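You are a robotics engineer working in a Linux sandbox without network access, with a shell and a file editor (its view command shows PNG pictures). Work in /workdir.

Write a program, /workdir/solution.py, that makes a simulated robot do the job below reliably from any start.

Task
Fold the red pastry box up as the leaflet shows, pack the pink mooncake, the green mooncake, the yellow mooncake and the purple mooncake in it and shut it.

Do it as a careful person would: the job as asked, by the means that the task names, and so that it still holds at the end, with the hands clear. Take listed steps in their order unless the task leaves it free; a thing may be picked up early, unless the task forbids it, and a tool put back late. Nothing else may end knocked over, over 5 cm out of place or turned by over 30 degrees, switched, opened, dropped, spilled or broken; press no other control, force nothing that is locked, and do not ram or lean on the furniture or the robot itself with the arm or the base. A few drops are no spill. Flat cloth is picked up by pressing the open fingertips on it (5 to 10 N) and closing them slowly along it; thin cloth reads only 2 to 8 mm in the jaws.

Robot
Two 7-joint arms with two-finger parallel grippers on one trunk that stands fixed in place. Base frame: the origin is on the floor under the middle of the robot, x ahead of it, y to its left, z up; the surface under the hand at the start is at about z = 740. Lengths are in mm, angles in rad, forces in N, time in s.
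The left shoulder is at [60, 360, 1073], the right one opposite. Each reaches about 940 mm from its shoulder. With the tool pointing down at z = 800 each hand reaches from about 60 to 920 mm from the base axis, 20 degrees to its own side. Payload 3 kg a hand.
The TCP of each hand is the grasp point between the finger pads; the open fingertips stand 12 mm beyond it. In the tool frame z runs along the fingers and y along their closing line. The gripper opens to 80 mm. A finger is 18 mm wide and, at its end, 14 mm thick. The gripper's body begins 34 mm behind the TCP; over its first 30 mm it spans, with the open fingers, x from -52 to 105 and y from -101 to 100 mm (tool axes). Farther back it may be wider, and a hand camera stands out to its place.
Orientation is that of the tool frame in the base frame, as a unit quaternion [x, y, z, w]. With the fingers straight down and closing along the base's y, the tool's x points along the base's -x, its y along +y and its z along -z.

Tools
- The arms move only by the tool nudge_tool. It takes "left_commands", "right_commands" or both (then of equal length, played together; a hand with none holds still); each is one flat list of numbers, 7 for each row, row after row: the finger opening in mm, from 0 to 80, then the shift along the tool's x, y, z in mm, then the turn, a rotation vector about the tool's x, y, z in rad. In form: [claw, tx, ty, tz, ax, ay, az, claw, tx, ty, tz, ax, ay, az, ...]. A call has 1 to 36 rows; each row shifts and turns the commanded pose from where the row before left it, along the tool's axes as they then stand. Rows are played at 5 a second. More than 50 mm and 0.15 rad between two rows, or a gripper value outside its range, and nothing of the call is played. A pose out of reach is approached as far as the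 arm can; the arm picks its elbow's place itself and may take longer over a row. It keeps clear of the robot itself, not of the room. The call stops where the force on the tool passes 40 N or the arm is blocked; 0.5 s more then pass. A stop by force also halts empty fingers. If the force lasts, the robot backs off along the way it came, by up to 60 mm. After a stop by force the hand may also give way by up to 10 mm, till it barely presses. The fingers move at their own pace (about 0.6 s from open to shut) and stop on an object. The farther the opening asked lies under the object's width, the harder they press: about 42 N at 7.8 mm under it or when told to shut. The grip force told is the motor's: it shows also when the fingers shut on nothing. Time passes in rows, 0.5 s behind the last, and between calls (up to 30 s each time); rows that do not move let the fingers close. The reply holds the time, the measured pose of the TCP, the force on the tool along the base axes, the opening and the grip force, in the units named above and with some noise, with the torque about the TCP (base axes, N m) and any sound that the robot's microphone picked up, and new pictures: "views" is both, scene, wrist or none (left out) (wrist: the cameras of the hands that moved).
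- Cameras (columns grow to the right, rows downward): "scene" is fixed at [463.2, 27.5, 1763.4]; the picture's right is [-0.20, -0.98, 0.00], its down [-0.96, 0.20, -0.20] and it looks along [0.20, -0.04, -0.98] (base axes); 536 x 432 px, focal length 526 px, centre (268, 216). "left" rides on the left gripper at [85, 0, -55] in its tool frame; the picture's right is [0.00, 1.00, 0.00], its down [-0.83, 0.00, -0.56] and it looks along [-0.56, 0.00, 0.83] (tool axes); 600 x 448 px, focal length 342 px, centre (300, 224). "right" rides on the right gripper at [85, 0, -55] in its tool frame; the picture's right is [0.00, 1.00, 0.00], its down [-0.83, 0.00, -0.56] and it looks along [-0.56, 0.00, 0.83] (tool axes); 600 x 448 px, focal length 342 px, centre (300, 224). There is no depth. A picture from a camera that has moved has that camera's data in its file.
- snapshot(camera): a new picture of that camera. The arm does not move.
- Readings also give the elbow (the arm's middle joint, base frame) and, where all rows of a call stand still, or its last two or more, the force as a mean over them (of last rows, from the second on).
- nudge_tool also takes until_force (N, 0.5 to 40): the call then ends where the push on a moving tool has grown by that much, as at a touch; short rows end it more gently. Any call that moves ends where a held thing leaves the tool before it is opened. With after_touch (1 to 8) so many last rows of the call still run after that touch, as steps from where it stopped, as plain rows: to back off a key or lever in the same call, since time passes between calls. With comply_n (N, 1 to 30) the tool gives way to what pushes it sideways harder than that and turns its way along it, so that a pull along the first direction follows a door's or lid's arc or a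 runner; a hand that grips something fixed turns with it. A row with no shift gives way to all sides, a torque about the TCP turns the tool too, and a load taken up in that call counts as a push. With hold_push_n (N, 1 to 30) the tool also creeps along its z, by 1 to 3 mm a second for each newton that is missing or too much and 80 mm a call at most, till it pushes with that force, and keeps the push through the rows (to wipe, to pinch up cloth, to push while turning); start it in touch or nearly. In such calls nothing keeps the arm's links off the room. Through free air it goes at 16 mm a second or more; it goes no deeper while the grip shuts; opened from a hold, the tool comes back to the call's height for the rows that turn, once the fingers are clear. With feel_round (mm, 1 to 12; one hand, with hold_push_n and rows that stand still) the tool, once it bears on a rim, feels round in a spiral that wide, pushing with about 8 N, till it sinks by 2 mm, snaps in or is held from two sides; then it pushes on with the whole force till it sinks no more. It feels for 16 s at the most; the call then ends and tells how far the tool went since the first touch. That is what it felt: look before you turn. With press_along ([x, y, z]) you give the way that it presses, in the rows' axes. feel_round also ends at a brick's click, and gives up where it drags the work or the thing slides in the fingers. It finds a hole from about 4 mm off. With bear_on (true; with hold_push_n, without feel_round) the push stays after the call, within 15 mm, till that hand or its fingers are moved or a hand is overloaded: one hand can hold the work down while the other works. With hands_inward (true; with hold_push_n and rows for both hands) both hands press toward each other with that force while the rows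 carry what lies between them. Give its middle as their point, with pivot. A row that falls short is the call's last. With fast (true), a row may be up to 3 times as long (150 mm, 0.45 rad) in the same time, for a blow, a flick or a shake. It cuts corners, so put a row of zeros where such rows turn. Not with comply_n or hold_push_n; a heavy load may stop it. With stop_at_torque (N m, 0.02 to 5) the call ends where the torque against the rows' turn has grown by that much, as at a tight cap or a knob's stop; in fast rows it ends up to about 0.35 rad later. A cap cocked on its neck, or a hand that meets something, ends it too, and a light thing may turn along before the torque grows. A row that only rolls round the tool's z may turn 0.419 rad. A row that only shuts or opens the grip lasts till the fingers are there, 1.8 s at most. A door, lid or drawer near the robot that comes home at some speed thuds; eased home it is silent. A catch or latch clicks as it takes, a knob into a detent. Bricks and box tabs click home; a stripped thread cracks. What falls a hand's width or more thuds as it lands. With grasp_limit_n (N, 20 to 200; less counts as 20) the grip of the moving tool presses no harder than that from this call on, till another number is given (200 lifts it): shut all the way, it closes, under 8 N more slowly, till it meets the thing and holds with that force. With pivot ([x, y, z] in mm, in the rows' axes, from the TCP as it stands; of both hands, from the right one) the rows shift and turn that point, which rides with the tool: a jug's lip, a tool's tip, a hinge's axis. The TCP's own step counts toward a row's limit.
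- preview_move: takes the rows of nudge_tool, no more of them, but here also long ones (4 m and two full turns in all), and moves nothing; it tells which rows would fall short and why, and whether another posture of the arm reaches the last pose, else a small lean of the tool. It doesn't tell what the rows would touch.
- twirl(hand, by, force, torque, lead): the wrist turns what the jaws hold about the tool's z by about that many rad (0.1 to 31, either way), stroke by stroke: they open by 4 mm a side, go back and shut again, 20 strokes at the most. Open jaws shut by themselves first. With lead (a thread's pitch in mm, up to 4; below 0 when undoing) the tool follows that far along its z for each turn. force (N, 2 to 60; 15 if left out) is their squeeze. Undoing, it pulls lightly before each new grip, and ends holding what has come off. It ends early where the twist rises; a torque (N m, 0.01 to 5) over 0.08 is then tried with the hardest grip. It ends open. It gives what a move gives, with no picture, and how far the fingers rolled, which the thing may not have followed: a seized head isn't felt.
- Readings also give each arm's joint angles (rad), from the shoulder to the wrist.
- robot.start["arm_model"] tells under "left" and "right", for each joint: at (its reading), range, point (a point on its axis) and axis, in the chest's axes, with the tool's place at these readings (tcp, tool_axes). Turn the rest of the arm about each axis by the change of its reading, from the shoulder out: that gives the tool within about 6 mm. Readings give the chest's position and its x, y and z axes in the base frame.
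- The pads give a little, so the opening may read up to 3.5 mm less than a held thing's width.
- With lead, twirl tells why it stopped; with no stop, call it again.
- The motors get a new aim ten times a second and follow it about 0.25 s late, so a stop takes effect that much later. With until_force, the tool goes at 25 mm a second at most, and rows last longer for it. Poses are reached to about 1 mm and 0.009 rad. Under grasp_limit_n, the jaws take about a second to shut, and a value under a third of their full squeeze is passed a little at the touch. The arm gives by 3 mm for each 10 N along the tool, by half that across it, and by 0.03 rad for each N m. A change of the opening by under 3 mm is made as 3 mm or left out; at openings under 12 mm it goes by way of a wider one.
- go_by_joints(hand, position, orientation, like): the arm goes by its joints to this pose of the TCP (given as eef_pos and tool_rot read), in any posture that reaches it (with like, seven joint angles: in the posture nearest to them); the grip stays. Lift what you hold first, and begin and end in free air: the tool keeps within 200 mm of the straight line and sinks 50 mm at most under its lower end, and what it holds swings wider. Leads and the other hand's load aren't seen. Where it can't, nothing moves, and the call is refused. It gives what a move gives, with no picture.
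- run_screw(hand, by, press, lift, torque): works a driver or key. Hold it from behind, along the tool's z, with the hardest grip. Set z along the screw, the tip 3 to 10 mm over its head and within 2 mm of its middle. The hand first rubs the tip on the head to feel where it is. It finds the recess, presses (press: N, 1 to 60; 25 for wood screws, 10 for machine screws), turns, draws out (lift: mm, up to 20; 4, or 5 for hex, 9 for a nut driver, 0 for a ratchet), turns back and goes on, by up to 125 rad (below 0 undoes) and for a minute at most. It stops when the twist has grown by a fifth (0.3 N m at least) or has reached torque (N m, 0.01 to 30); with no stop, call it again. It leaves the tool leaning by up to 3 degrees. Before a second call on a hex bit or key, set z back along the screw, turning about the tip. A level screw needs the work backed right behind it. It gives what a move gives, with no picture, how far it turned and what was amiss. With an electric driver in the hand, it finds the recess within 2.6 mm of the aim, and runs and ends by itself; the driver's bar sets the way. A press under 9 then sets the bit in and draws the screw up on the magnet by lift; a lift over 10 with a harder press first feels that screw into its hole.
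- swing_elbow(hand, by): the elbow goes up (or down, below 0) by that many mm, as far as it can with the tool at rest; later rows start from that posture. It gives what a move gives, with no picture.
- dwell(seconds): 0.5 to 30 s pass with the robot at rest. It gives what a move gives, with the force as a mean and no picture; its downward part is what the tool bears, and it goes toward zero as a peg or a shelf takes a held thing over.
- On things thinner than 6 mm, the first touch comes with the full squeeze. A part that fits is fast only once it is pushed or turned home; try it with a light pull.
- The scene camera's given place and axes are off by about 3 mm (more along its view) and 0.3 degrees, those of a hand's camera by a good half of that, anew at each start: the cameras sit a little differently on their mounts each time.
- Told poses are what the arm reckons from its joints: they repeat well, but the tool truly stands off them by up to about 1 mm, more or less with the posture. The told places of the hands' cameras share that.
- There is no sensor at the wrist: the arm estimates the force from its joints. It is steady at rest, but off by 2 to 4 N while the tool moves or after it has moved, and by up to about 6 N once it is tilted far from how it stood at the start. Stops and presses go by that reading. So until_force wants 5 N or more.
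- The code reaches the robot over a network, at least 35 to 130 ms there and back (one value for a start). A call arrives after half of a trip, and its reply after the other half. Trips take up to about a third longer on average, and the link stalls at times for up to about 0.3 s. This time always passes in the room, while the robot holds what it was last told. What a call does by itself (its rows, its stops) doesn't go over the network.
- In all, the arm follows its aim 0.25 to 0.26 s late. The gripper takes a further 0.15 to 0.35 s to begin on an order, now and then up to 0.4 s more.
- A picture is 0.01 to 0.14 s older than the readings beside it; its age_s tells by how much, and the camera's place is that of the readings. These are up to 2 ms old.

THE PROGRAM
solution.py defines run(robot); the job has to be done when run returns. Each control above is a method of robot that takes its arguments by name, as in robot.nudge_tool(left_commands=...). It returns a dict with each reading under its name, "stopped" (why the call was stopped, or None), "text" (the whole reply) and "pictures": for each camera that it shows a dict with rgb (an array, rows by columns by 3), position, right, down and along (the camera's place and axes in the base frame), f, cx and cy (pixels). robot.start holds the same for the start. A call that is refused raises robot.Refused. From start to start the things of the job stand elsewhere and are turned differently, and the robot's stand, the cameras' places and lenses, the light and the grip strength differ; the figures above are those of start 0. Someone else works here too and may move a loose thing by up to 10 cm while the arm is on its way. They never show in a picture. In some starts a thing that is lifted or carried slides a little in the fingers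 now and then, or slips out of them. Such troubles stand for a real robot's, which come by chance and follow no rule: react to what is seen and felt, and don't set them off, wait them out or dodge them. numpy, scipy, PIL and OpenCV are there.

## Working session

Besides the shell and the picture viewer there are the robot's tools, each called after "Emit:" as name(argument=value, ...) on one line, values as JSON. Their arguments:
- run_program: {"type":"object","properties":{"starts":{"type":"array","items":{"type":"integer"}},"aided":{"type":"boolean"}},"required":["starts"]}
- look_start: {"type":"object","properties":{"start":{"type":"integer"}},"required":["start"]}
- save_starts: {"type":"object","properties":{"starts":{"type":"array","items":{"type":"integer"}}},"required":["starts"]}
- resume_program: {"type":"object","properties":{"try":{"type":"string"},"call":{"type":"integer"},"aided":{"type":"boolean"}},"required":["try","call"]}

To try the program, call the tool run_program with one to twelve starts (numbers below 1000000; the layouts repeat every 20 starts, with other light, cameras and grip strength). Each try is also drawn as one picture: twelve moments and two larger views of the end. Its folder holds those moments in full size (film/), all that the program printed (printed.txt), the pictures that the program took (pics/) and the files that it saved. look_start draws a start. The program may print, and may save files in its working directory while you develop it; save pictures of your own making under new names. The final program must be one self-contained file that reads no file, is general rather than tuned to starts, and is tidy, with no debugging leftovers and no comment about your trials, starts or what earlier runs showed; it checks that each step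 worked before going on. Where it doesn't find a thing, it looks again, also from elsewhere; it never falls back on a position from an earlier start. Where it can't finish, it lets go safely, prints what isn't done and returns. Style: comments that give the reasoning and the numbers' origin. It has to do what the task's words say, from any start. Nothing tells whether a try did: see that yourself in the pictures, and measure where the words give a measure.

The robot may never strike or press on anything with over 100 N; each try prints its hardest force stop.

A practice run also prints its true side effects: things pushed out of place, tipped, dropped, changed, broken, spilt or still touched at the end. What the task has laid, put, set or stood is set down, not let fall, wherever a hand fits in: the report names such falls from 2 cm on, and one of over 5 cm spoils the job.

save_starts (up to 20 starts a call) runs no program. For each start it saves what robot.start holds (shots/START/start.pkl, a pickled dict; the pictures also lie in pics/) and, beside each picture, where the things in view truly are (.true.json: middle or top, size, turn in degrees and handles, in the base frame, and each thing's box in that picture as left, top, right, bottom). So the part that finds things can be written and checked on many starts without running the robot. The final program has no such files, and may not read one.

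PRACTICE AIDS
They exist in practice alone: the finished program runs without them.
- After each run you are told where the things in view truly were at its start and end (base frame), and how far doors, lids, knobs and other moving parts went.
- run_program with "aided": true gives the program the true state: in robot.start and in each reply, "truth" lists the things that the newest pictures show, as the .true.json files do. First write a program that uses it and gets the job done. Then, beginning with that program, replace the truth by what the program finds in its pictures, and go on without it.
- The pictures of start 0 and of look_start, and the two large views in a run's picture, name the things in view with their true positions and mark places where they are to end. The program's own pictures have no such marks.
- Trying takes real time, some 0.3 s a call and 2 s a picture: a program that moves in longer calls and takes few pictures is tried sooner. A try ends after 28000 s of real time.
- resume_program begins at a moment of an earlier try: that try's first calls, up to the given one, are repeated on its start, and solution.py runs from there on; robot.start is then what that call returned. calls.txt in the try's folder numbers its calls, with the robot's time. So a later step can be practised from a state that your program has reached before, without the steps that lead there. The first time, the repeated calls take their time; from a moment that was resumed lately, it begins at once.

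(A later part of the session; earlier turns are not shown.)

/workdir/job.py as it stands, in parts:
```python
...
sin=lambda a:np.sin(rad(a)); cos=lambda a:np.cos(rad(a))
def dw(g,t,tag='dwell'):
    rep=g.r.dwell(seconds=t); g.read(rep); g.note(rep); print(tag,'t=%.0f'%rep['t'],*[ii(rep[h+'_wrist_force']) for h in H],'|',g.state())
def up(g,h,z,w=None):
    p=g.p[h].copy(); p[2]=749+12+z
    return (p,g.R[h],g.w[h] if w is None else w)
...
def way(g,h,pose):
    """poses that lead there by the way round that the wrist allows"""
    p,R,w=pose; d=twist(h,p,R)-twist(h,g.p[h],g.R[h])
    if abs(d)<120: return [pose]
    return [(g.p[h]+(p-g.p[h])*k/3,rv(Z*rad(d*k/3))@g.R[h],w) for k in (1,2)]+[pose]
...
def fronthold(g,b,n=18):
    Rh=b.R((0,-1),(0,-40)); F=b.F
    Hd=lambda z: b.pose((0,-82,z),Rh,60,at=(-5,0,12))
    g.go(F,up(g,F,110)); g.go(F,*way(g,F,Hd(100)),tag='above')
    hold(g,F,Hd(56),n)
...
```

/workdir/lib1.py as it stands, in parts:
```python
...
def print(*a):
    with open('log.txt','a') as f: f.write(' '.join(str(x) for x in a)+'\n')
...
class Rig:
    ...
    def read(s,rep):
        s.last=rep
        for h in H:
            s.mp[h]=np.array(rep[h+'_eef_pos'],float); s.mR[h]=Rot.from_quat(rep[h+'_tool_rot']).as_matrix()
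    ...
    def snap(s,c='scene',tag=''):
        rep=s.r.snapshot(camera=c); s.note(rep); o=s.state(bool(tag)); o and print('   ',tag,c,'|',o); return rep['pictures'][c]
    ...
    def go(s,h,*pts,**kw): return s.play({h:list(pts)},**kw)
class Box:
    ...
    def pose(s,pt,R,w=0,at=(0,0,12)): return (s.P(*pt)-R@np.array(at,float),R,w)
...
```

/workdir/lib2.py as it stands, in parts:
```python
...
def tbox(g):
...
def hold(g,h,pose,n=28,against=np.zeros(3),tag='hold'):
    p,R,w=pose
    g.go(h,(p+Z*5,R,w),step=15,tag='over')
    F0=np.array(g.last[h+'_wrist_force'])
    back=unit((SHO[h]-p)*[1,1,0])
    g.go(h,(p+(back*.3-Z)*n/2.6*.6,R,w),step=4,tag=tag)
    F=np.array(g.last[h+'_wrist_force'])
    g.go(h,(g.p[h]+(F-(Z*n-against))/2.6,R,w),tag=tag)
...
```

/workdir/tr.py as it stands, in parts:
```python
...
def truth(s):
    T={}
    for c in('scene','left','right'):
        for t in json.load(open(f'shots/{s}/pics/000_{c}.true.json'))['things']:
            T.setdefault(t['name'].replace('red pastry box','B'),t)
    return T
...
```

```bash
cd /workdir && cat job.py && cat solution.py && cat lg mp.py lastpics.py
```

```text
from lib2 import *
from lib1 import print
sin=lambda a:np.sin(rad(a)); cos=lambda a:np.cos(rad(a))
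def dw(g,t,tag='dwell'):
    rep=g.r.dwell(seconds=t); g.read(rep); g.note(rep); print(tag,'t=%.0f'%rep['t'],*[ii(rep[h+'_wrist_force']) for h in H],'|',g.state())
def up(g,h,z,w=None):
    p=g.p[h].copy(); p[2]=749+12+z
    return (p,g.R[h],g.w[h] if w is None else w)
def edge(g,h,P,s0,pre=4.5):
    """P(s,z): lean on the edge expected at s0; returns where it truly is, and the board's height"""
    g.go(h,P(s0-6,5),step=25,tag='over')
    g.go(h,P(s0-6,-1.5),step=1.7,tag='board'); e=g.mp[h][2]-g.p[h][2]; z=-1.5+e
    if z<-1.3:
        z=-.3-e; g.go(h,P(s0-6,z),step=1.7,tag='no board')
    d=P(1,0)[0]-P(0,0)[0]; s=s0+3
    for i in range(4):
        g.go(h,P(s,z-.1),step=1.5,tag='edge')
        e=(g.p[h]-g.mp[h])@d
        if e>pre-1.2: break
        s+=pre-max(e,1)
    else: raise SystemExit
    print('edge at',s-e-s0,z)
    return s-e-s0,z-.1
def flap(g,h,P,L,top,wait=3.5,lean=0):
    g.go(h,P(-L-7,70,lean),tag='above')
    d,z=edge(g,h,lambda s,z:P(s,z,lean),-L)
    g.go(h,*[P(d-L*cos(x)+6*(1-x/140),z+L*sin(x),lean*(1-x/60)) for x in np.arange(3,49,3)],tag='prise')
    g.go(h,P(-L-3,.55*L),P(-L-3,5),P(-L+6,6),P(-L+9,14),P(*arc(L,45)),step=8,tag='again')
    g.go(h,*[P(*arc(L,a)) for a in [*np.linspace(45,142,9),*np.linspace(144,top,26)]],step=12,tag='overfold')
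    dw(g,wait)
    g.go(h,*[P(*arc(L,a)) for a in np.linspace(top,65,5)],P(-L*.7,L*.6),P(-L*.7,75),step=25,tag='off')
def walls(g):
    b=tbox(g); F,L=b.F,b.L
    Rh=b.R((0,1),(0,25))
    g.play({L:[b.pose((0,165,80),Rh,80)],F:[pusher(b,(-76.5,45),(1,0),(0,-1))(-60,70)]},tag='above')
    hold(g,L,b.pose((0,165,3),Rh,80),28,-4*b.u)
    flap(g,F,pusher(b,(-76.5,45),(1,0),(0,-1)),53,168,3)
    g.snap(F)
    g.go(L,(g.p[L]-50*b.u,g.R[L],80),step=8,tag='drag')
    F0=np.array(g.last[L+'_wrist_force'])
    g.go(L,(g.p[L]+(F0-(Z*28-4*b.u))/2.6,g.R[L],80),tag='rehold')
    g.snap(); b=tbox(g)
    flap(g,F,pusher(b,(76.5,45),(-1,0),(0,-1)),53,169,3,lean=-6)
    g.snap(F); g.snap()
    if min(g.T['rS']['now'],g.T['lS']['now'])<70: raise SystemExit
def twist(h,p,R):
    """the wrist's turn from the middle of its range, degrees"""
    d=p-SHO[h]; x=R[:,0]-R[:,2]*(R[2,0]/(R[2,2]-1))+Z*(R[2,0]/(R[2,2]-1))
    return (np.degrees(np.arctan2(-x[1],-x[0])-np.arctan2(d[1],d[0]))+(45 if h=='left' else -45)+180)%360-180
def way(g,h,pose):
    """poses that lead there by the way round that the wrist allows"""
    p,R,w=pose; d=twist(h,p,R)-twist(h,g.p[h],g.R[h])
    if abs(d)<120: return [pose]
    return [(g.p[h]+(p-g.p[h])*k/3,rv(Z*rad(d*k/3))@g.R[h],w) for k in (1,2)]+[pose]
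def ear(g,b,h,sg,ep,top=146,beta=90,a0=-28):
    eh=b.d(sg*cos(beta),0,sin(beta)); nw=b.d(-sg*sin(beta),0,cos(beta))
    def P(a,w,z=30,f=1):
        d=ep*b.v*cos(a)+nw*sin(a); R=frame(-eh,f*d)
        return (b.P(sg*76.5,ep*78.3,1.5)+(z+12)*eh+43*d,R,w)
    f=min((1,-1),key=lambda f:abs(twist(h,*P((top+a0)/2,0,f=f)[:2])))
    print('twist',[round(twist(h,*P(a,0,f=f)[:2])) for a in (a0,top)])
    g.go(h,*way(g,h,P(a0,56,70,f)),P(a0,56,f=f),tag='ear')
    g.go(h,P(a0,4,f=f),tag='pinch')
    g.go(h,*[P(a,4,f=f) for a in np.linspace(a0,top,25)[1:]],step=15,tag='sweep')
    dw(g,3)
    g.go(h,*[P(a,4,f=f) for a in np.linspace(top,88,9)[1:]],tag='back')
    g.snap(h)
    g.go(h,P(88,24,f=f))
    g.go(h,P(88,24,70,f),tag='off'); g.snap(h)
def ears(g):
    g.snap(); b=tbox(g); F,L=b.F,b.L
    for sg in (1,-1): ear(g,b,F,sg,-1)
    g.snap(F)
    release(g,L,70)
    Rh=b.R((0,-1),(0,-25))
    g.go(F,b.pose((0,-118,70),Rh,80))
    hold(g,F,b.pose((0,-118,3),Rh,80),16)
    for sg in (1,-1): ear(g,b,L,sg,1)
    g.snap(L); g.snap()
    release(g,F,70)
def front(g,sd=-1):
    g.snap(); b=tbox(g); F,L=b.F,b.L
    Rh=b.R((0,1),(0,40))
    R=b.R((sd,0)) if 0 else b.R((-1,0)); sg=np.sign(R[:,1]@b.v)
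    C=lambda v,z,w=0: b.pose((0,v,z),R,w,at=(0,sg*(w/2+13.5),12))
    Hd=lambda u,z: b.pose((u,62,z),Rh,0,at=(9,0,12))
    g.go(F,*way(g,F,C(-200,70))); g.go(L,*way(g,L,Hd(78,80)))
    hold(g,L,Hd(77,54),22,-5*b.u); g.snap(L,'held')
    d,z=edge(g,F,C,-192,4)
    A=lambda x: C(d-81.5-(106-x/30)*cos(x),z+(106-x/30)*sin(x))
    for a0 in (0,24,48):
        g.go(F,*[A(x) for x in np.arange(a0+2,a0+25,2)],tag='prise'); g.snap(F)
    g.go(F,C(-102,84),step=8,tag='raise'); g.snap(F)
    g.go(F,C(-82,83,40),C(-82,83,40),C(-82,83,40),tag='open'); g.snap(F)
    g.go(F,C(-66,77,40),step=8,tag='over'); g.snap(F)
    g.go(F,C(-56,68,40),C(-37.5,61,40),step=8,tag='flat'); g.snap(F)
    g.go(F,C(-37.5,42,40),step=6,tag='down'); g.snap(F)
    g.go(F,C(-37.5,25,40),step=6,tag='down'); g.snap(F)
    g.go(F,*[C(-45.5,25,24)]*3,tag='close'); g.snap(F)
    g.go(F,*[b.pose((0,-78,25),R,4)]*4,tag='close'); g.snap(F)
    g.go(F,*[b.pose((0,-78,25),R,24)]*4,b.pose((0,-78,90),R,24),tag='open'); g.snap(F); g.snap()
def wings(g):
    g.snap(); b=tbox(g); F,L=b.F,b.L
    Rh=b.R((0,1),(0,25))
    g.go(L,*way(g,L,b.pose((0,313,90),Rh,80)),tag='above')
    hold(g,L,b.pose((0,313,3),Rh,80),28,-4*b.u)
    P=pusher(b,(-72,193),(1,0),(0,-1))
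    g.go(F,*way(g,F,P(-50,80)),tag='above')
    flap(g,F,P,43,170,3); g.snap(F)
    flap(g,F,pusher(b,(72,193),(-1,0),(0,-1)),43,170,3,lean=-6); g.snap(F); g.snap()
    release(g,L,80)

def lidflap(g,top=182,wait=4):
    g.snap(); b=tbox(g); F,L=b.F,b.L; h=L; l=43.4
    Rh=b.R((0,-1))
    g.go(F,*way(g,F,b.pose((0,141,90),Rh,80)),tag='above')
    hold(g,F,b.pose((0,141,3),Rh,80),26,4*b.v)
    def O(s,z,lean=-4):
        R=b.R((-1,0),(0,lean)); return b.pose((0,287.6-s,z),R,0,at=(0,-13.5*np.sign(R[:,1]@b.v),12))
    def P(s,z):
        return b.pose((0,287.6-s,z),b.R((0,1),(0,np.interp(s,[-25,20],[0,28]))),0,at=(-9,0,12))
    g.go(L,*way(g,L,O(-50,80)),tag='above')
    d,z=edge(g,h,O,-l)
    g.go(h,*[O(d-l*cos(x)+6*(1-x/140),z+l*sin(x),np.interp(x,[18,45],[-4,5])) for x in np.arange(3,46,3)],tag='prise')
    g.go(h,O(-l-12,.6*l,5),O(-l-12,50,0),step=15,tag='back')
    g.go(h,P(-l-12,50),P(-l-3,5),step=25,tag='turned')
    g.go(h,P(-l+6,6),P(-l+9,12),P(*arc(l,45)),step=8,tag='again')
    g.go(h,*[P(*arc(l,a)) for a in [*np.linspace(45,142,9),*np.linspace(144,top,26)]],step=12,tag='overfold')
    dw(g,wait)
    g.go(h,*[P(*arc(l,a)) for a in np.linspace(top,65,5)],P(-l*.7,l*.6),P(-l*.7,75),step=25,tag='off')
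    g.snap(L); release(g,F,80); g.snap()
def tuck(g,b,h,sg,ep=1,wend=18.5):
    R=b.R((0,ep))
    P=lambda d,q,o=86,z=28: b.pose((sg*(o+76.5-q)/2,ep*(78.3-d+9),z),R,o-76.5+q)
    g.go(h,*way(g,h,P(-18,38,z=75)),P(-18,38),tag='straddle')
    g.go(h,P(28,38),P(36,30,83),P(42,22,80),P(42,wend-2.5,79),P(42,wend-2.5,79),step=6,tag='tuck'); dw(g,3); g.snap(h)
    g.go(h,P(40,26,82),P(28,38),P(-6,38),P(-6,38,z=75),step=12,tag='off'); g.snap(h)
def fronthold(g,b,n=18):
    Rh=b.R((0,-1),(0,-40)); F=b.F
    Hd=lambda z: b.pose((0,-82,z),Rh,60,at=(-5,0,12))
    g.go(F,up(g,F,110)); g.go(F,*way(g,F,Hd(100)),tag='above')
    hold(g,F,Hd(56),n)
def backwall(g,b,top=52):
    h=b.L
    def W(a,w,dz=0):
        r=123+min(a/10,1); d=27
        return b.pose((-70,81.5+r*cos(a)-d*sin(a),1.5+r*sin(a)+d*cos(a)+dz),b.R((0,1),(0,-.6*a)),w,at=(0,0,3))
    g.go(h,*way(g,h,W(0,24,55)),W(0,24),step=25,tag='wing')
    g.go(h,W(0,0),tag='pinch')
    for a0 in (0,top/2): g.go(h,*[W(a,0) for a in np.linspace(a0,a0+top/2,8)[1:]],tag='lift')
    dw(g,1)
    g.go(h,*[W(a,0) for a in np.linspace(top,26,6)[1:]],tag='lower')
    g.go(h,W(26,20),tag='open'); g.go(h,W(26,20,60),tag='off'); g.snap()
def shut(g,b):
    F,L=b.F,b.L; h=L
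    def P(v,z,lean=0): return b.pose((0,v,z),b.R((0,1),(0,lean)),0,at=(-9,0,12))
    def B(al,t2,r,lean):
        a=al+t2; k=max(a,90-lean)
        return P(81.5+53.2*cos(al)+153*cos(a)+1.5*sin(a)-(153-r)*cos(k),1.5+53.2*sin(al)+153*sin(a)-1.5*cos(a)-(153-r)*sin(k),lean)
    g.go(h,P(310,150,10),P(310,42,38),step=30,tag='behind')
    g.go(h,B(15,0,128,38),step=8,tag='under'); g.snap()
    for a0,a1 in ((15,40),(40,65),(65,90)):
        g.go(h,*[B(a,min(10,a-15),128,38) for a in np.arange(a0+5,a1+1,5)],tag=f'rise {a1}'); g.snap(F)
    for a0,a1,st in ((10,52,6),(52,62,2),(62,70,2),(70,78,2),(78,86,2),(86,92,2)):
        g.go(h,*[B(90,a,128,np.interp(a,[22,70],[38,15])) for a in np.arange(a0+st,a1+1,st)],tag=f'over {a1}'); g.snap(F)
    g.snap(L); g.snap()
    g.go(h,up(g,h,100),step=10,tag='off'); dw(g,2); g.snap(F); g.snap(L); g.snap()
import sys
sys.path.insert(0,'/workdir')
from job import *
def run(robot):
    g=Rig(robot); g.snap(); b=tbox(g); backwall(g,b); shut(g,b)
#!/bin/bash
for d in $(ls -d /workdir/runs/*/ | sort | tail -${1:-1}); do echo $d; cut -c1-${W:-200} $d/log.txt | grep -E "${G:-.}"; tail -5 $d/printed.txt; done
import sys,glob,cv2,numpy as np,os
# montage of the newest run's pictures: mp.py [cols] [scale] [names...]
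d=os.environ.get('D') or sorted(glob.glob('/workdir/runs/*/'))[-1]
cols=int(sys.argv[1]); k=float(sys.argv[2])
fs=[f for f in sorted(glob.glob(d+'/pics/*.png')) if not os.path.basename(f).startswith('000')]
if len(sys.argv)>3: fs=[f for f in fs if any(n in os.path.basename(f) for n in sys.argv[3:])]
ims=[]
for f in fs:
    im=cv2.imread(f)
    if 'scene' not in f: im=im[::-1,::-1].copy()
    im=cv2.resize(im,(int(600*k),int(448*k)),interpolation=cv2.INTER_AREA if k<1 else cv2.INTER_CUBIC); cv2.putText(im,os.path.basename(f)[:-4],(5,18),0,.6,(255,255,0),2); ims.append(im)
while len(ims)%cols: ims.append(np.zeros_like(ims[0]))
cv2.imwrite('/workdir/v/a.png',np.vstack([np.hstack(ims[i:i+cols]) for i in range(0,len(ims),cols)]))
print([os.path.basename(f) for f in fs])
import glob,os,subprocess,sys
d=sorted(glob.glob('/workdir/runs/*/'))[-1]
n=int(sys.argv[1]); cam=sys.argv[2] if len(sys.argv)>2 else ''
fs=[os.path.basename(f)[:-4] for f in sorted(glob.glob(d+f'pics/*{cam}.png'))][-n:]
subprocess.run(['python3','/workdir/mp.py','4','.6']+fs)
```

```bash
cd /workdir && ./lg 1; ls runs | tail -5; ls runs/$(ls runs | tail -1); python3 -c "
from tr import *
import json
for t in truth(3): print(json.dumps(t)[:420])
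"; cat tr.py vis0.py lay.py; ls v
```

```text
/workdir/runs/041_start3/
     scene | IW=90 WT=90 rW=95 rFE=90 rBE=94 lBE=94 rS=91 lS=91 box=548,109,750,179,t0
wing t=335 r e1,0,0 F1,0,1 w24.6,0.1 | lW=94 FL=102
pinch t=336 r e0,0,1 F0,-1,2 | rW=90
lift t=338 r e0,-2,0 F-1,-5,-2 | LID=3 BW=19 box=549,109,753,179,t2
lift t=340 r e0,-1,0 F-1,-3,-1 | LID=-1 BW=50
dwell t=342 0,2,11 -1,-3,-1 | 
lower t=343 r e1,0,1 F0,1,4 | LID=12 BW=20 box=552,101,750,179,t0
open t=344 r e1,1,1 F1,0,2 w20.0,0.1 | LID=-1 BW=15
off t=346 r e0,0,1 F2,-1,0 w20.0,0.0 | 
behind t=348 r e2,0,1 F1,0,0 | 
under t=350 r e1,1,1 F1,-2,0 | BW=17 box=551,105,751,179,t0
rise 40 t=352 r e1,0,1 F1,-3,0 | LID=7 BW=41 box=551,104,753,179,t2
     left | FW=90
rise 65 t=353 r e0,1,2 F2,-3,0 | BW=54 box=552,96,769,179,t13
     left | LID=8
rise 90 t=355 r e0,0,2 F1,-2,1 | LID=3 BW=34 box=553,110,812,179,t50
over 52 t=357 r e0,0,2 F2,-2,1 | LID=-1 box=552,161,826,179,t69
over 62 t=358 r e2,-1,5 F1,-5,6 | LID=-33 BW=60 box=554,163,825,179,t67
over 70 t=360 r e2,-2,9 r0.02 F-1,-7,17 | LID=-58 BW=79 box=554,165,826,179,t68
over 78 t=361 r e5,-4,29 r0.04 F2,-4,5 STOP stopped in row 4 (right hand): the force on the tool passed its limit at 48 N (the readings are from after the | LID=-52 BW=74 box=556,169,826,180,t69
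     right | FL=79
037_start3
038_start3
039_start3
040_start3
041_start3
calls.txt
film
film.png
log.txt
pics
printed.txt
solution.py
"B"
"pink mooncake"
"B inside"
"green mooncake"
"yellow mooncake"
"purple mooncake"
"B lid flap"
"B right lid wing"
"B lid"
"B left lid wing"
"B right back ear"
"B back wall"
"B right front ear"
"maple pastry board"
"B inner wall"
"B wall top"
import json,pickle,numpy as np
def truth(s):
    T={}
    for c in('scene','left','right'):
        for t in json.load(open(f'shots/{s}/pics/000_{c}.true.json'))['things']:
            T.setdefault(t['name'].replace('red pastry box','B'),t)
    return T
def L(s): return pickle.load(open(f'shots/{s}/start.pkl','rb'))
if __name__=='__main__':
  for s in range(20):
    T=truth(s); d=L(s)
    b=T['B']
    print(s,b['centre'],b['size'],b['yaw'],b['foot_top_z'],T['B inside']['size'],'| cam',d['pictures']['scene']['position'],d['pictures']['scene']['f'],d['pictures']['scene']['rgb'].shape, d['pictures']['left']['f'])
    print('    ',[(k[:3],T[k]['centre'],T[k]['size'][0],T[k]['size'][2]) for k in T if 'moon' in k])
    print('    ',d['left_eef_pos'],d['right_eef_pos'],d['left_tool_rot'],d['chest position'])
import numpy as np, cv2, pickle
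def proj(pic,P):
    d=np.asarray(P,float)-pic['position']; z=d@pic['along']
    return np.stack([pic['cx']+pic['f']*(d@pic['right'])/z,pic['cy']+pic['f']*(d@pic['down'])/z],-1)
def ortho(pic,o,eu,ev,ur,vr,k=3):
    u=np.arange(ur[0],ur[1],1/k); v=np.arange(vr[0],vr[1],1/k)
    P=np.asarray(o,float)+u[:,None,None]*np.asarray(eu,float)+v[None,:,None]*np.asarray(ev,float)
    q=proj(pic,P).astype(np.float32)-0.5
    return cv2.remap(pic['rgb'][:,:,::-1].copy(),q[...,0],q[...,1],cv2.INTER_CUBIC)
def grid(im,ur,vr,k,st=20):
    for u in range(int(np.ceil(ur[0]/st))*st,ur[1],st):
        y=int((u-ur[0])*k); cv2.line(im,(0,y),(12,y),(255,255,0),1); cv2.putText(im,str(u),(14,y+4),0,.4,(255,255,0),1)
        for v in range(int(np.ceil(vr[0]/st))*st,vr[1],st): cv2.circle(im,(int((v-vr[0])*k),y),1,(255,255,0),-1)
    for v in range(int(np.ceil(vr[0]/st))*st,vr[1],st):
        x=int((v-vr[0])*k); cv2.putText(im,str(v),(x-12,12),0,.4,(255,255,0),1)
    return im
from tr import *
import sys
sys.path.insert(0,'.')
from lib1 import Box
np.set_printoptions(precision=0,suppress=True,linewidth=200)
for s in range(20):
    T=truth(s); t=T['B']; b=Box(t['centre'],t['yaw'])
    uv=lambda p:np.array([(np.array(p)-b.o)@b.u,(np.array(p)-b.o)@b.v])
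    bd=T.get('maple pastry board'); lf=T.get('pastry box leaflet')
    print(s,t['centre'][:2],t['yaw'],*(('board',uv(bd['centre']),(bd['yaw']-t['yaw'])%180-90) if bd else ()),*(('leaf',uv(lf['centre']),lf['size'],lf['yaw']) if lf else ()),' '.join(k[0:2]+str(uv(T[k]['centre']))+(f"t{T[k]['tilt']}" if T[k]['tilt'] else '')+f"z{T[k]['centre'][2]-749:.0f}" for k in T if 'moon' in k and 'goal' not in k))
a.png
b.png
m0.png
m10.png
s0.png
```

View /workdir/start0/pics/000_scene.png

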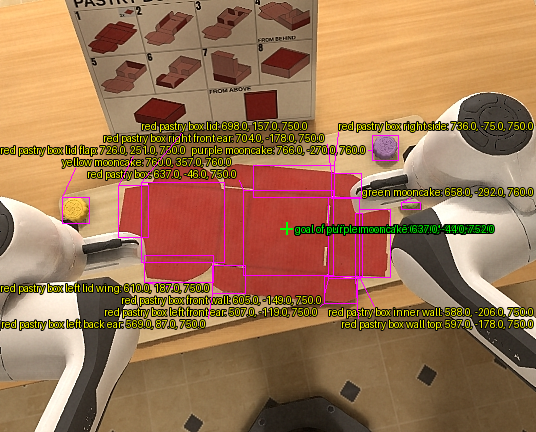

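```bash
cd /workdir && python3 -c "
from tr import *
import json
for k,t in truth(3).items(): print(json.dumps(t)[:600])
"; ls runs/001* runs/002*/pics | head -40; cat runs/040_start3/calls.txt | tail -5 | cut -c1-200
```

```text
{"name": "red pastry box", "centre": [587.0, 116.0, 750.0], "size": [153.0, 163.0, 3.0], "yaw": 180.0, "tilt": 0, "foot_top_z": [749.0, 752.0], "box": [253, 170, 323, 214]}
{"name": "pink mooncake", "centre": [513.0, 362.0, 760.0], "size": [47.0, 47.0, 22.0], "yaw": 149.0, "tilt": 0, "foot_top_z": [749.0, 771.0], "box": [263, 126, 269, 140]}
{"name": "red pastry box inside", "top": [587.0, 114.0, 752.0], "size": [126.0, 126.0], "yaw": 180.0}
{"name": "green mooncake", "centre": [546.0, -371.0, 757.0], "size": [47.0, 47.0, 22.0], "yaw": -61.0, "tilt": 15, "foot_top_z": [738.0, 776.0], "box": [249, 359, 280, 393]}
{"name": "yellow mooncake", "centre": [737.0, 293.0, 760.0], "size": [47.0, 47.0, 22.0], "yaw": -5.0, "tilt": 0, "foot_top_z": [749.0, 771.0], "box": [336, 140, 356, 156]}
{"name": "purple mooncake", "centre": [748.0, -278.0, 759.0], "size": [47.0, 47.0, 22.0], "yaw": -95.0, "tilt": 22, "foot_top_z": [739.0, 779.0], "box": [370, 314, 400, 344]}
{"name": "red pastry box lid flap", "centre": [585.0, -194.0, 750.0], "handles": [[584.0, -209.0, 750.0]], "moves": "turns", "axis": [-1.0, 0.01, 0.0], "pivot": [585.0, -172.0, 750.0], "now": 0.0, "shut_open": [90.0, 0.0], "box": [252, 282, 324, 303]}
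{"name": "red pastry box right lid wing", "centre": [493.0, -98.0, 750.0], "handles": [[476.0, -110.0, 750.0]], "moves": "turns", "axis": [0.01, 1.0, 0.0], "pivot": [513.0, -95.0, 750.0], "now": 0.0, "shut_open": [90.0, 0.0], "box": [227, 230, 254, 280]}
{"name": "red pastry box lid", "centre": [585.0, -95.0, 750.0], "moves": "turns", "axis": [-1.0, 0.01, 0.0], "pivot": [586.0, -19.0, 750.0], "now": 0.0, "shut_open": [90.0, 0.0], "box": [249, 228, 327, 285]}
{"name": "red pastry box left lid wing", "centre": [678.0, -99.0, 750.0], "handles": [[694.0, -112.0, 750.0]], "moves": "turns", "axis": [-0.01, -1.0, 0.0], "pivot": [657.0, -96.0, 750.0], "now": 0.0, "shut_open": [90.0, 0.0], "box": [322, 232, 349, 282]}
{"name": "red pastry box right back ear", "centre": [483.0, 9.0, 750.0], "handles": [[487.0, -14.0, 750.0]], "moves": "turns", "axis": [-1.0, 0.01, 0.0], "pivot": [482.0, 38.0, 750.0], "now": 0.0, "shut_open": [90.0, 0.0], "box": [228, 211, 252, 230]}
{"name": "red pastry box back wall", "centre": [586.0, 8.0, 750.0], "moves": "turns", "axis": [-1.0, 0.01, 0.0], "pivot": [586.0, 34.0, 750.0], "now": -0.0, "shut_open": [90.0, 0.0], "box": [252, 212, 324, 231]}
{"name": "red pastry box right front ear", "centre": [484.0, 224.0, 750.0], "handles": [[489.0, 247.0, 750.0]], "moves": "turns", "axis": [1.0, -0.01, 0.0], "pivot": [484.0, 195.0, 750.0], "now": -0.0, "shut_open": [90.0, 0.0]}
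{"name": "maple pastry board", "centre": [586.0, 22.0, 744.0], "size": [760.0, 320.0, 9.0], "yaw": -90.0, "tilt": 0, "foot_top_z": [740.0, 749.0], "box": [189, 129, 387, 377]}
{"name": "red pastry box inner wall", "centre": [588.0, 283.0, 750.0], "handles": [[588.0, 302.0, 750.0]], "moves": "turns", "axis": [1.0, -0.01, 0.0], "pivot": [588.0, 257.0, 750.0], "now": 0.0, "shut_open": [90.0, 0.0], "box": [261, 145, 317, 158]}
{"name": "red pastry box wall top", "centre": [588.0, 254.0, 750.0], "moves": "turns", "axis": [1.0, -0.01, 0.0], "pivot": [588.0, 250.0, 750.0], "now": 0.0, "shut_open": [90.0, 0.0], "box": [261, 157, 317, 159]}
runs/002_start0/pics:
000_left.json
000_left.png
000_right.json
000_right.png
000_scene.json
000_scene.png
003_left.json
003_left.png
006_left.json
006_left.png
008_left.json
008_left.png
010_left.json
010_left.png
013_left.json
013_left.png
228 367.2 s nudge_tool
229 369.8 s dwell
230 369.8 s snapshot
231 369.9 s snapshot
232 369.9 s snapshotls: cannot access 'runs/001*': No such file or directory
```

```bash
cd /workdir && python3 lay.py
```

```text
0 [637.0, -46.0] -17.0 pi[-218.  372.]z11 gr[  92. -229.]z11 ye[ -0. 421.]z11 pu[ 189. -176.]z11
1 [600.0, 194.0] 180.0 pi[ -76. -253.]z11 gr[-40. 473.]z11 ye[ 180. -164.]t13z7 pu[107. 450.]z11
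2 [512.0, 59.0] 179.0 pi[  13. -301.]t15z8 gr[-71. 438.]z11 ye[  92. -303.]t15z8 pu[114. 329.]z11
3 [587.0, 116.0] 180.0 board [-1. 94.] 0.0 pi[ -74. -246.]z11 gr[-41. 487.]t15z8 ye[ 150. -177.]z11 pu[161. 394.]t22z10
4 [607.0, 71.0] -179.0 pi[ -17. -302.]t14z7 gr[-86. 437.]z11 ye[ 119. -186.]z11 pu[120. 433.]z11
5 [562.0, 80.0] -179.0 pi[ -38. -228.]z11 gr[ 29. 371.]z11 ye[258. -99.]z2 pu[129. 415.]z11
6 [691.0, -56.0] 7.0 pi[-15. 381.]z11 gr[ -69. -256.]z11 ye[150. 351.]z11 pu[  56. -256.]z11
7 [615.0, 104.0] 179.0 pi[ -88. -251.]z11 gr[ 38. 472.]z11 ye[  52. -265.]z11 pu[144. 324.]z11
8 [600.0, 194.0] 180.0 pi[ -67. -268.]z11 gr[-71. 403.]z11 ye[ 167. -228.]t20z9 pu[178. 395.]t13z7
9 [562.0, 203.0] -179.0 board [-1. 94.] 0.0 pi[-101. -258.]z11 gr[-27. 451.]z11 ye[ 106. -241.]z11 pu[ 49. 374.]z11
10 [514.0, 243.0] 179.0 pi[ -89. -292.]t21z10 gr[-64. 458.]z11 ye[ 157. -184.]z11 pu[ 65. 451.]z11
11 [592.0, 276.0] 179.0 pi[-102. -253.]z11 gr[ 11. 480.]t21z10 ye[ 140. -191.]z11 pu[164. 427.]t22z10
12 [480.0, 186.0] 180.0 pi[ -25. -298.]t16z8 gr[-93. 368.]z11 ye[ 169. -210.]t19z9 pu[155. 185.]z11
13 [511.0, 96.0] 169.0 board [ 20. 146.] 13.0 leaf [359.  94.] [420.0, 193.0, 265.0] -77.0 pi[-157. -198.]z11 gr[-17. 447.]z11 ye[ 104. -257.]t14z8 pu[224. 487.]z11
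14 [562.0, 101.0] 175.0 pi[-100. -273.]z11 ye[ 125. -258.]z11 pu[191. 365.]z11
15 [642.0, 33.0] -180.0 pi[  46. -257.]z11 gr[ 41. 481.]t20z9 ye[ 148. -263.]z11 pu[123. 480.]t20z10
16 [535.0, 159.0] -178.0 pi[ -67. -234.]z11 gr[-92. 403.]z11 ye[ 138. -182.]z11 pu[ 72. 445.]z11
17 [500.0, -10.0] -178.0 board [-0. 94.] 0.0 pi[ -52. -301.]t15z8 gr[-53. 382.]z11 ye[ 135. -228.]z11 pu[135. 343.]z11
18 [541.0, 82.0] -180.0 leaf [297. 162.] [420.0, 193.0, 265.0] -89.0 pi[ -18. -293.]t20z9 gr[-31. 454.]z11 ye[ 292. -257.]z2 pu[110. 456.]z11
19 [548.0, 89.0] 25.0 pi[112. 382.]z11 gr[-194. -217.]z11 ye[194.  92.]z11 pu[   9. -284.]z11
```

```bash
cd /workdir && python3 -c "
import cv2,glob
im=cv2.imread('shots/0/pics/000_scene.png'); print(im.shape)
a=cv2.resize(im[0:135,85:330],None,fx=4,fy=4,interpolation=cv2.INTER_CUBIC); cv2.imwrite('v/b.png',a)
"; ls runs/*/pics | grep -c png; ls pics | head
```

```text
(432, 536, 3)
489
```

View /workdir/v/b.png

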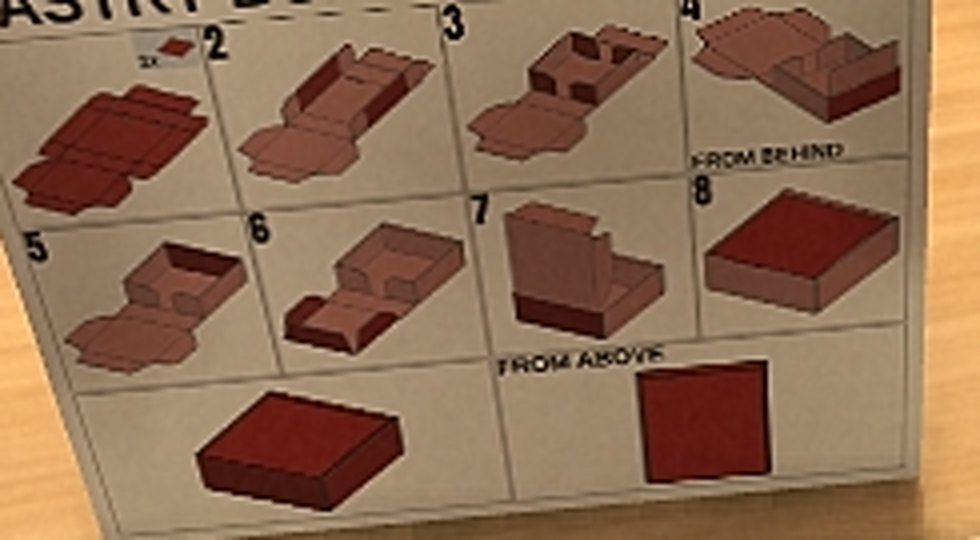

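```bash
cd /workdir && python3 - <<'E'
s=open('job.py').read()
i=s.index('def fronthold')
s=s[:i]+'''def fronthold(g,b,n=24):
    Rh=b.R((0,-1),(0,-38)); F=b.F
    Hd=lambda z: b.pose((0,-77,z),Rh,60,at=(9,0,12))
    g.go(F,up(g,F,100)); g.go(F,*way(g,F,Hd(100)),tag='above')
    hold(g,F,Hd(56),n)
def backwall(g,b,top=56):
    h=b.L
    def W(a,w,dz=0):
        r=123+min(a/10,1); d=27
        return b.pose((-70,81.5+r*cos(a)-d*sin(a),1.5+r*sin(a)+d*cos(a)+dz),b.R((0,1),(0,-.6*a)),w,at=(0,0,3))
    g.go(h,*way(g,h,W(0,24,55)),W(0,24),step=25,tag='wing')
    g.go(h,W(0,0),tag='pinch')
    for a0 in (0,top/2): g.go(h,*[W(a,0) for a in np.linspace(a0,a0+top/2,8)[1:]],tag='lift')
    dw(g,3)
    g.go(h,W(top,20),tag='open'); g.go(h,W(top,20,40),tag='off'); g.snap()
def shut(g,b):
    F,L=b.F,b.L; h=L
    def P(v,z,lean=0): return b.pose((0,v,z),b.R((0,1),(0,lean)),0,at=(-9,0,12))
    def B(al,t2,r,lean):
        a=al+t2; k=max(a,90-lean)
        return P(81.5+53.2*cos(al)+153*cos(a)+1.5*sin(a)-(153-r)*cos(k),1.5+53.2*sin(al)+153*sin(a)-1.5*cos(a)-(153-r)*sin(k),lean)
    g.go(h,P(310,170,10),P(310,42,38),step=30,tag='behind')
    g.go(h,B(15,0,128,38),step=8,tag='under'); g.snap()
    for a0,a1 in ((15,40),(40,65),(65,90)):
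        g.go(h,*[B(a,min(10,a-15),128,38) for a in np.arange(a0+5,a1+1,5)],tag=f'rise {a1}'); g.snap(F)
    for a0,a1,st in ((10,31,3),(31,52,3),(52,62,2),(62,70,2),(70,78,2),(78,86,2),(86,92,2)):
        g.go(h,*[B(90,a,128,np.interp(a,[22,70],[38,15])) for a in np.arange(a0+st,a1+1,st)],tag=f'over {a1}'); g.snap(F)
        if a1==52:
            R=g.R[F]; g.go(F,b.pose((0,-77,60),R,60,at=(9,0,12)),b.pose((0,-90,58),R,60,at=(-5,0,12)),b.pose((0,-84,45),R,60,at=(-9,0,12)),step=10,tag='stop')
    g.snap(L); g.snap()
    g.go(h,up(g,h,100),step=10,tag='off'); dw(g,2); g.snap(F); g.snap(L); g.snap()
'''
open('job.py','w').write(s)
E
cat > solution.py <<'E'
import sys
sys.path.insert(0,'/workdir')
from job import *
def run(robot):
    g=Rig(robot); g.other=1; g.snap(); b=tbox(g); fronthold(g,b); backwall(g,b); shut(g,b)
E
```

```text
(no output)
```

Emit:
resume_program(try="040_start3", call=197, aided=true)

```text
start 3: the program ran to its end; ended at 366 s after 30 calls; force stops 1, the hardest at 54 N; side effects: pastry box roll is still touched; pastry box lid is still touched; pastry box flap is still touched; picture: runs/042_start3/film.png
truly, at the start (base frame, mm): red pastry box middle [587.0, 116.0, 750.0], turned 180.0 degrees; pink mooncake middle [513.0, 362.0, 760.0], turned 149.0 degrees; red pastry box inside top [587.0, 114.0, 752.0], turned 180.0 degrees; green mooncake middle [546.0, -371.0, 757.0], turned -61.0 degrees; yellow mooncake middle [737.0, 293.0, 760.0], turned -5.0 degrees; purple mooncake middle [748.0, -278.0, 759.0], turned -95.0 degrees; red pastry box lid flap middle [585.0, -194.0, 750.0], turned to 0.0 degrees (shut 90.0, open 0.0); red pastry box right lid wing middle [493.0, -98.0, 750.0], turned to 0.0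 degrees (shut 90.0, open 0.0); red pastry box lid middle [585.0, -95.0, 750.0], turned to 0.0 degrees (shut 90.0, open 0.0); red pastry box left lid wing middle [678.0, -99.0, 750.0], turned to 0.0 degrees (shut 90.0, open 0.0); red pastry box right back ear middle [483.0, 9.0, 750.0], turned to 0.0 degrees (shut 90.0, open 0.0); red pastry box back wall middle [586.0, 8.0, 750.0], turned to -0.0 degrees (shut 90.0, open 0.0); red pastry box right front ear middle [484.0, 224.0, 750.0], turned to -0.0 degrees (shut 90.0, open 0.0); maple pastry board middle [586.0, 22.0, 744.0], turned -90.0 degrees; red pastry box inner wall middle [588.0, 283.0, 750.0], turned to 0.0 degrees (shut 90.0, open 0.0); red pastry box wall top middle [588.0, 254.0, 750.0], turned to 0.0 degrees (shut 90.0, open 0.0)
truly, at the end (base frame, mm): red pastry box middle [550.0, 118.0, 773.0], turned 179.0 degrees; green mooncake middle [547.0, -373.0, 757.0], turned -61.0 degrees; yellow mooncake middle [738.0, 293.0, 760.0], turned -5.0 degrees; purple mooncake middle [752.0, -278.0, 758.0], turned -96.0 degrees; red pastry box lid middle [550.0, 122.0, 882.0], turned to 46.6 degrees (shut 90.0, open 0.0); red pastry box wall top middle [551.0, 208.0, 802.0], turned to 95.1 degrees (shut 90.0, open 0.0); red pastry box front wall middle [551.0, 204.0, 776.0], turned to 89.5 degrees (shut 90.0, open 0.0); red pastry box right lid wing middle [478.0, 135.0, 865.0], turned to 90.5 degrees (shut 90.0, open 0.0); red pastry box left lid wing middle [621.0, 134.0, 865.0], turned to 93.4 degrees (shut 90.0, open 0.0); red pastry box back wall middle [549.0, 47.0, 821.0], turned to 89.9 degrees (shut 90.0, open 0.0); red pastry box right back ear middle [502.0, 52.0, 818.0], turned to 93.2 degrees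 (shut 90.0, open 0.0); red pastry box left back ear middle [596.0, 52.0, 818.0], turned to 94.2 degrees (shut 90.0, open 0.0); red pastry box right side middle [474.0, 126.0, 798.0], turned to 91.4 degrees (shut 90.0, open 0.0); red pastry box left side middle [626.0, 125.0, 798.0], turned to 91.4 degrees (shut 90.0, open 0.0); maple pastry board middle [587.0, 22.0, 744.0], turned -90.0 degrees; pastry box leaflet middle [934.0, -58.0, 873.0], turned -80.0 degrees
truly, parts that move: red pastry box lid flap turns from 90 (shut) to 0 (open) degrees: 0 at the start, 0 to 102.2 on the way, 102.1 at the end; red pastry box right lid wing turns from 90 (shut) to 0 (open) degrees: 0 at the start, 0 to 95.3 on the way, 90.5 at the end; red pastry box lid turns from 90 (shut) to 0 (open) degrees: 0 at the start, -2.8 to 50.9 on the way, 46.6 at the end; red pastry box left lid wing turns from 90 (shut) to 0 (open) degrees: 0 at the start, 0 to 93.5 on the way, 93.4 at the end; red pastry box right back ear turns from 90 (shut) to 0 (open) degrees: 0 at the start, 0 to 94.3 on the way, 93.2 at the end; red pastry box back wall turns from 90 (shut) to 0 (open) degrees: -0 at the start, -0.1 to 90.6 on the way, 89.9 at the end; red pastry box right front ear turns from 90 (shut) to 0 (open) degrees: -0 at the start, -0 to 89.8 on the way, 89.6 at the end; red pastry box inner wall turns from 90 (shut) to 0 (open) degrees: 0 at the start, 0 to 89.6 on the way, 84.2 at the end
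```

```bash
cd /workdir && ./lg 1; python3 lastpics.py 16
```

```text
/workdir/runs/042_start3/
     scene | IW=90 WT=90 FW=90 rW=95 rFE=90 rBE=94 lBE=94 rS=91 lS=91 box=548,109,750,179,t0
above t=335 l e-1,-2,-4 F-2,0,0 w59.7,0.0 | 
over t=336 l e-1,0,-4 F-1,0,-1 w59.7,0.0 | 
hold t=337 l e1,-1,5 F-1,-2,28 w59.7,0.0 | IW=85 WT=95
hold t=338 l e1,0,3 F-1,0,23 w59.7,0.1 | 
wing t=340 r e0,0,0 F1,0,0 w24.6,0.0 (l d[ 1.1 -0.4  3.4] F[-0.2 -1.2 23.4]) | FL=102
pinch t=341 r e-1,0,0 F0,-1,2 (l d[ 1.2 -0.3  3.4] F[ 0.5  0.1 22.5]) | rW=90
lift t=343 r e-1,-2,-1 F-2,-4,0 (l d[1.3 0.7 3.6] F[ 0.5  1.2 22.2]) | LID=3 BW=22 box=548,108,753,179,t2
lift t=345 r e-1,-1,0 F1,-2,2 (l d[1.4 0.3 3.5] F[ 1.2  0.  22.9]) | LID=-2 BW=55
dwell t=349 1,1,23 1,-2,2 | 
open t=350 r e0,0,0 F1,0,2 w20.0,0.1 (l d[ 1.4 -0.1  3.5] F[ 1.3 -0.5 22.3]) | BW=15 box=548,109,750,179,t0
off t=351 r e0,0,1 F-1,0,2 w20.0,0.0 (l d[ 1.4 -0.1  3.5] F[ 2.2 -0.7 21. ]) | 
behind t=354 r e1,0,0 F2,-3,0 (l d[1.4 0.1 3.5] F[ 0.7 -1.  22.1]) | lW=94
under t=356 r e0,0,0 F0,-1,2 (l d[1.4 0.1 3.5] F[ 0.3 -0.8 22.9]) | 
     scene | BW=17
rise 40 t=357 r e0,1,1 F2,-3,0 (l d[1.4 0.1 3.5] F[ 0.6 -0.7 22. ]) | LID=6 BW=44
rise 65 t=359 r e0,0,0 F0,-2,-1 (l d[1.4 0.1 3.5] F[ 0.5 -0.7 22.3]) | LID=9 BW=66
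rise 90 t=360 r e0,0,0 F2,-4,2 (l d[1.4 0.1 3.5] F[ 0.  -0.8 22.9]) | BW=91
over 31 t=362 r e0,0,1 F3,-3,1 (l d[1.4 0.1 3.5] F[-0.4  0.  23.1]) | LID=30
over 52 t=364 r e0,0,1 F1,0,0 (l d[1.4 0.1 3.5] F[ 0.1 -0.2 22.3]) | LID=51
stop t=366 l e1,0,21 F0,1,8 w59.9,0.1 STOP stopped in row 6 (left hand): the force on the tool passed its limit at 54 N (the readings are from after the  | LID=47 box=550,118,773,179,t16
['246_right.png', '247_scene.png', '261_scene.png', '264_scene.png', '266_left.png', '268_left.png', '270_left.png', '272_left.png', '274_left.png', '276_scene.png', '277_left.png']
```

```bash
cd /workdir && grep -n "" runs/042_start3/calls.txt | tail -8; python3 - <<'E'
s=open('job.py').read()
i=s.index('def shut')
s=s[:i]+'''def shut(g,b,part=0):
    F,L=b.F,b.L; h=L
    def P(v,z,lean=0): return b.pose((0,v,z),b.R((0,1),(0,lean)),0,at=(-9,0,12))
    def B(al,t2,r,lean):
        a=al+t2; k=max(a,90-lean)
        return P(81.5+53.2*cos(al)+153*cos(a)+1.5*sin(a)-(153-r)*cos(k),1.5+53.2*sin(al)+153*sin(a)-1.5*cos(a)-(153-r)*sin(k),lean)
    def over(l):
      for a0,a1,st in l:
        g.go(h,*[B(90,a,128,np.interp(a,[22,70],[38,15])) for a in np.arange(a0+st,a1+1,st)],tag=f'over {a1}'); g.snap(F)
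    if part==0:
      g.go(h,P(310,170,10),P(310,42,38),step=30,tag='behind')
      g.go(h,B(15,0,128,38),step=8,tag='under'); g.snap()
      for a0,a1 in ((15,40),(40,65),(65,90)):
        g.go(h,*[B(a,min(10,a-15),128,38) for a in np.arange(a0+5,a1+1,5)],tag=f'rise {a1}'); g.snap(F)
      over(((10,31,3),(31,52,3)))
    R=g.R[F]; g.go(F,b.pose((0,-77,62),R,60,at=(9,0,12)),b.pose((0,-130,75),R,60,at=(9,0,12)),step=10,tag='stop')
    over(((52,62,2),(62,70,2),(70,78,2),(78,86,2),(86,92,2)))
    g.snap(L); g.snap()
    g.go(h,up(g,h,100),step=10,tag='off'); dw(g,2); g.snap(F); g.snap(L); g.snap()
'''
open('job.py','w').write(s)
E
cat > solution.py <<'E'
import sys
sys.path.insert(0,'/workdir')
from job import *
def run(robot):
    g=Rig(robot); g.other=1; g.snap(); b=tbox(g); shut(g,b,1)
E
```

```text
220:220 360.4 s snapshot
221:221 362.4 s nudge_tool
222:222 362.4 s snapshot
223:223 364.5 s nudge_tool
224:224 364.6 s snapshot
225:225 366.3 s nudge_tool
226:226 366.4 s snapshot
227:227 366.4 s snapshot
```

Emit:
resume_program(try="042_start3", call=224, aided=true)

```text
start 3: the program ran to its end; ended at 378 s after 19 calls; force stops 0; side effects: pastry box lid is still touched; picture: runs/043_start3/film.png
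truly, at the start (base frame, mm): red pastry box middle [587.0, 116.0, 750.0], turned 180.0 degrees; pink mooncake middle [513.0, 362.0, 760.0], turned 149.0 degrees; red pastry box inside top [587.0, 114.0, 752.0], turned 180.0 degrees; green mooncake middle [546.0, -371.0, 757.0], turned -61.0 degrees; yellow mooncake middle [737.0, 293.0, 760.0], turned -5.0 degrees; purple mooncake middle [748.0, -278.0, 759.0], turned -95.0 degrees; red pastry box lid flap middle [585.0, -194.0, 750.0], turned to 0.0 degrees (shut 90.0, open 0.0); red pastry box right lid wing middle [493.0, -98.0, 750.0], turned to 0.0 degrees (shut 90.0, open 0.0); red pastry box lid middle [585.0, -95.0, 750.0], turned to 0.0 degrees (shut 90.0, open 0.0); red pastry box left lid wing middle [678.0, -99.0, 750.0], turned to 0.0 degrees (shut 90.0, open 0.0); red pastry box right back ear middle [483.0, 9.0, 750.0], turned to 0.0 degrees (shut 90.0, open 0.0); red pastry box back wall middle [586.0, 8.0, 750.0], turned to -0.0 degrees (shut 90.0, open 0.0); red pastry box right front ear middle [484.0, 224.0, 750.0], turned to -0.0 degrees (shut 90.0, open 0.0); maple pastry board middle [586.0, 22.0, 744.0], turned -90.0 degrees; red pastry box inner wall middle [588.0, 283.0, 750.0], turned to 0.0 degrees (shut 90.0, open 0.0); red pastry box wall top middle [588.0, 254.0, 750.0], turned to 0.0 degrees (shut 90.0, open 0.0)
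truly, at the end (base frame, mm): red pastry box middle [550.0, 134.0, 750.0], turned 180.0 degrees; green mooncake middle [547.0, -374.0, 757.0], turned -61.0 degrees; yellow mooncake middle [738.0, 293.0, 760.0], turned -5.0 degrees; purple mooncake middle [752.0, -278.0, 758.0], turned -96.0 degrees; red pastry box lid middle [550.0, 119.0, 834.0], turned to 71.2 degrees (shut 90.0, open 0.0); red pastry box wall top middle [550.0, 213.0, 803.0], turned to 94.4 degrees (shut 90.0, open 0.0); red pastry box lid flap middle [550.0, 193.0, 843.0], turned to 101.8 degrees (shut 90.0, open 0.0); red pastry box front wall middle [550.0, 216.0, 777.0], turned to 89.5 degrees (shut 90.0, open 0.0); red pastry box left lid wing middle [620.0, 130.0, 816.0], turned to 93.4 degrees (shut 90.0, open 0.0); red pastry box right lid wing middle [478.0, 130.0, 816.0], turned to 90.5 degrees (shut 90.0, open 0.0); red pastry box left side middle [625.0, 134.0, 777.0], turned to 91.4 degrees (shut 90.0, open 0.0); red pastry box right side middle [474.0, 135.0, 777.0], turned to 91.4 degrees (shut 90.0, open 0.0); red pastry box back wall middle [549.0, 51.0, 777.0], turned to 85.3 degrees (shut 90.0, open 0.0); red pastry box left back ear middle [596.0, 57.0, 776.0], turned to 92.6 degrees (shut 90.0, open 0.0); red pastry box right back ear middle [503.0, 58.0, 776.0], turned to 92.5 degrees (shut 90.0, open 0.0); maple pastry board middle [587.0, 22.0, 744.0], turned -90.0 degrees
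truly, parts that move: red pastry box lid flap turns from 90 (shut) to 0 (open) degrees: 0 at the start, 0 to 102.2 on the way, 101.8 at the end; red pastry box right lid wing turns from 90 (shut) to 0 (open) degrees: 0 at the start, 0 to 95.3 on the way, 90.5 at the end; red pastry box lid turns from 90 (shut) to 0 (open) degrees: 0 at the start, -2.8 to 92.3 on the way, 71.2 at the end; red pastry box left lid wing turns from 90 (shut) to 0 (open) degrees: 0 at the start, 0 to 93.5 on the way, 93.4 at the end; red pastry box right back ear turns from 90 (shut) to 0 (open) degrees: 0 at the start, 0 to 94.3 on the way, 92.5 at the end; red pastry box back wall turns from 90 (shut) to 0 (open) degrees: -0 at the start, -0.1 to 90.6 on the way, 85.3 at the end; red pastry box right front ear turns from 90 (shut) to 0 (open) degrees: -0 at the start, -0 to 89.8 on the way, 89.6 at the end; red pastry box inner wall turns from 90 (shut) to 0 (open) degrees: 0 at the start, 0 to 89.6 on the way, 84.8 at the end
```

```bash
cd /workdir && ./lg 1; python3 lastpics.py 12
```

```text
/workdir/runs/043_start3/
     scene | IW=86 WT=94 FW=90 lW=94 rW=90 rFE=90 rBE=94 lBE=94 LID=51 BW=91 rS=91 lS=91 box=548,109,750,179,t0
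stop t=367 l e-2,-1,-8 F-2,1,0 w59.7,0.1 | box=548,114,750,180,t0
over 62 t=368 r e0,0,0 F1,-2,3 | LID=59 box=548,118,750,180,t0
     left | FL=102
over 70 t=370 r e0,0,0 F5,-3,2 | LID=67 box=549,120,750,180,t0
over 78 t=371 r e0,0,0 F0,-1,3 | LID=76
over 86 t=372 r e0,0,0 F2,-2,2 | LID=87
over 92 t=374 r e0,0,4 F-1,-1,5 | LID=92
off t=376 r e0,0,0 F4,-1,2 | LID=71 BW=85 box=550,134,750,180,t0
dwell t=378 -1,1,1 4,-1,2 | 
     left | rBE=92 lBE=93
['275_left.png', '276_scene.png', '279_left.png', '281_left.png', '283_left.png', '285_left.png', '287_left.png', '288_right.png', '289_scene.png', '292_left.png', '293_right.png', '294_scene.png']
```

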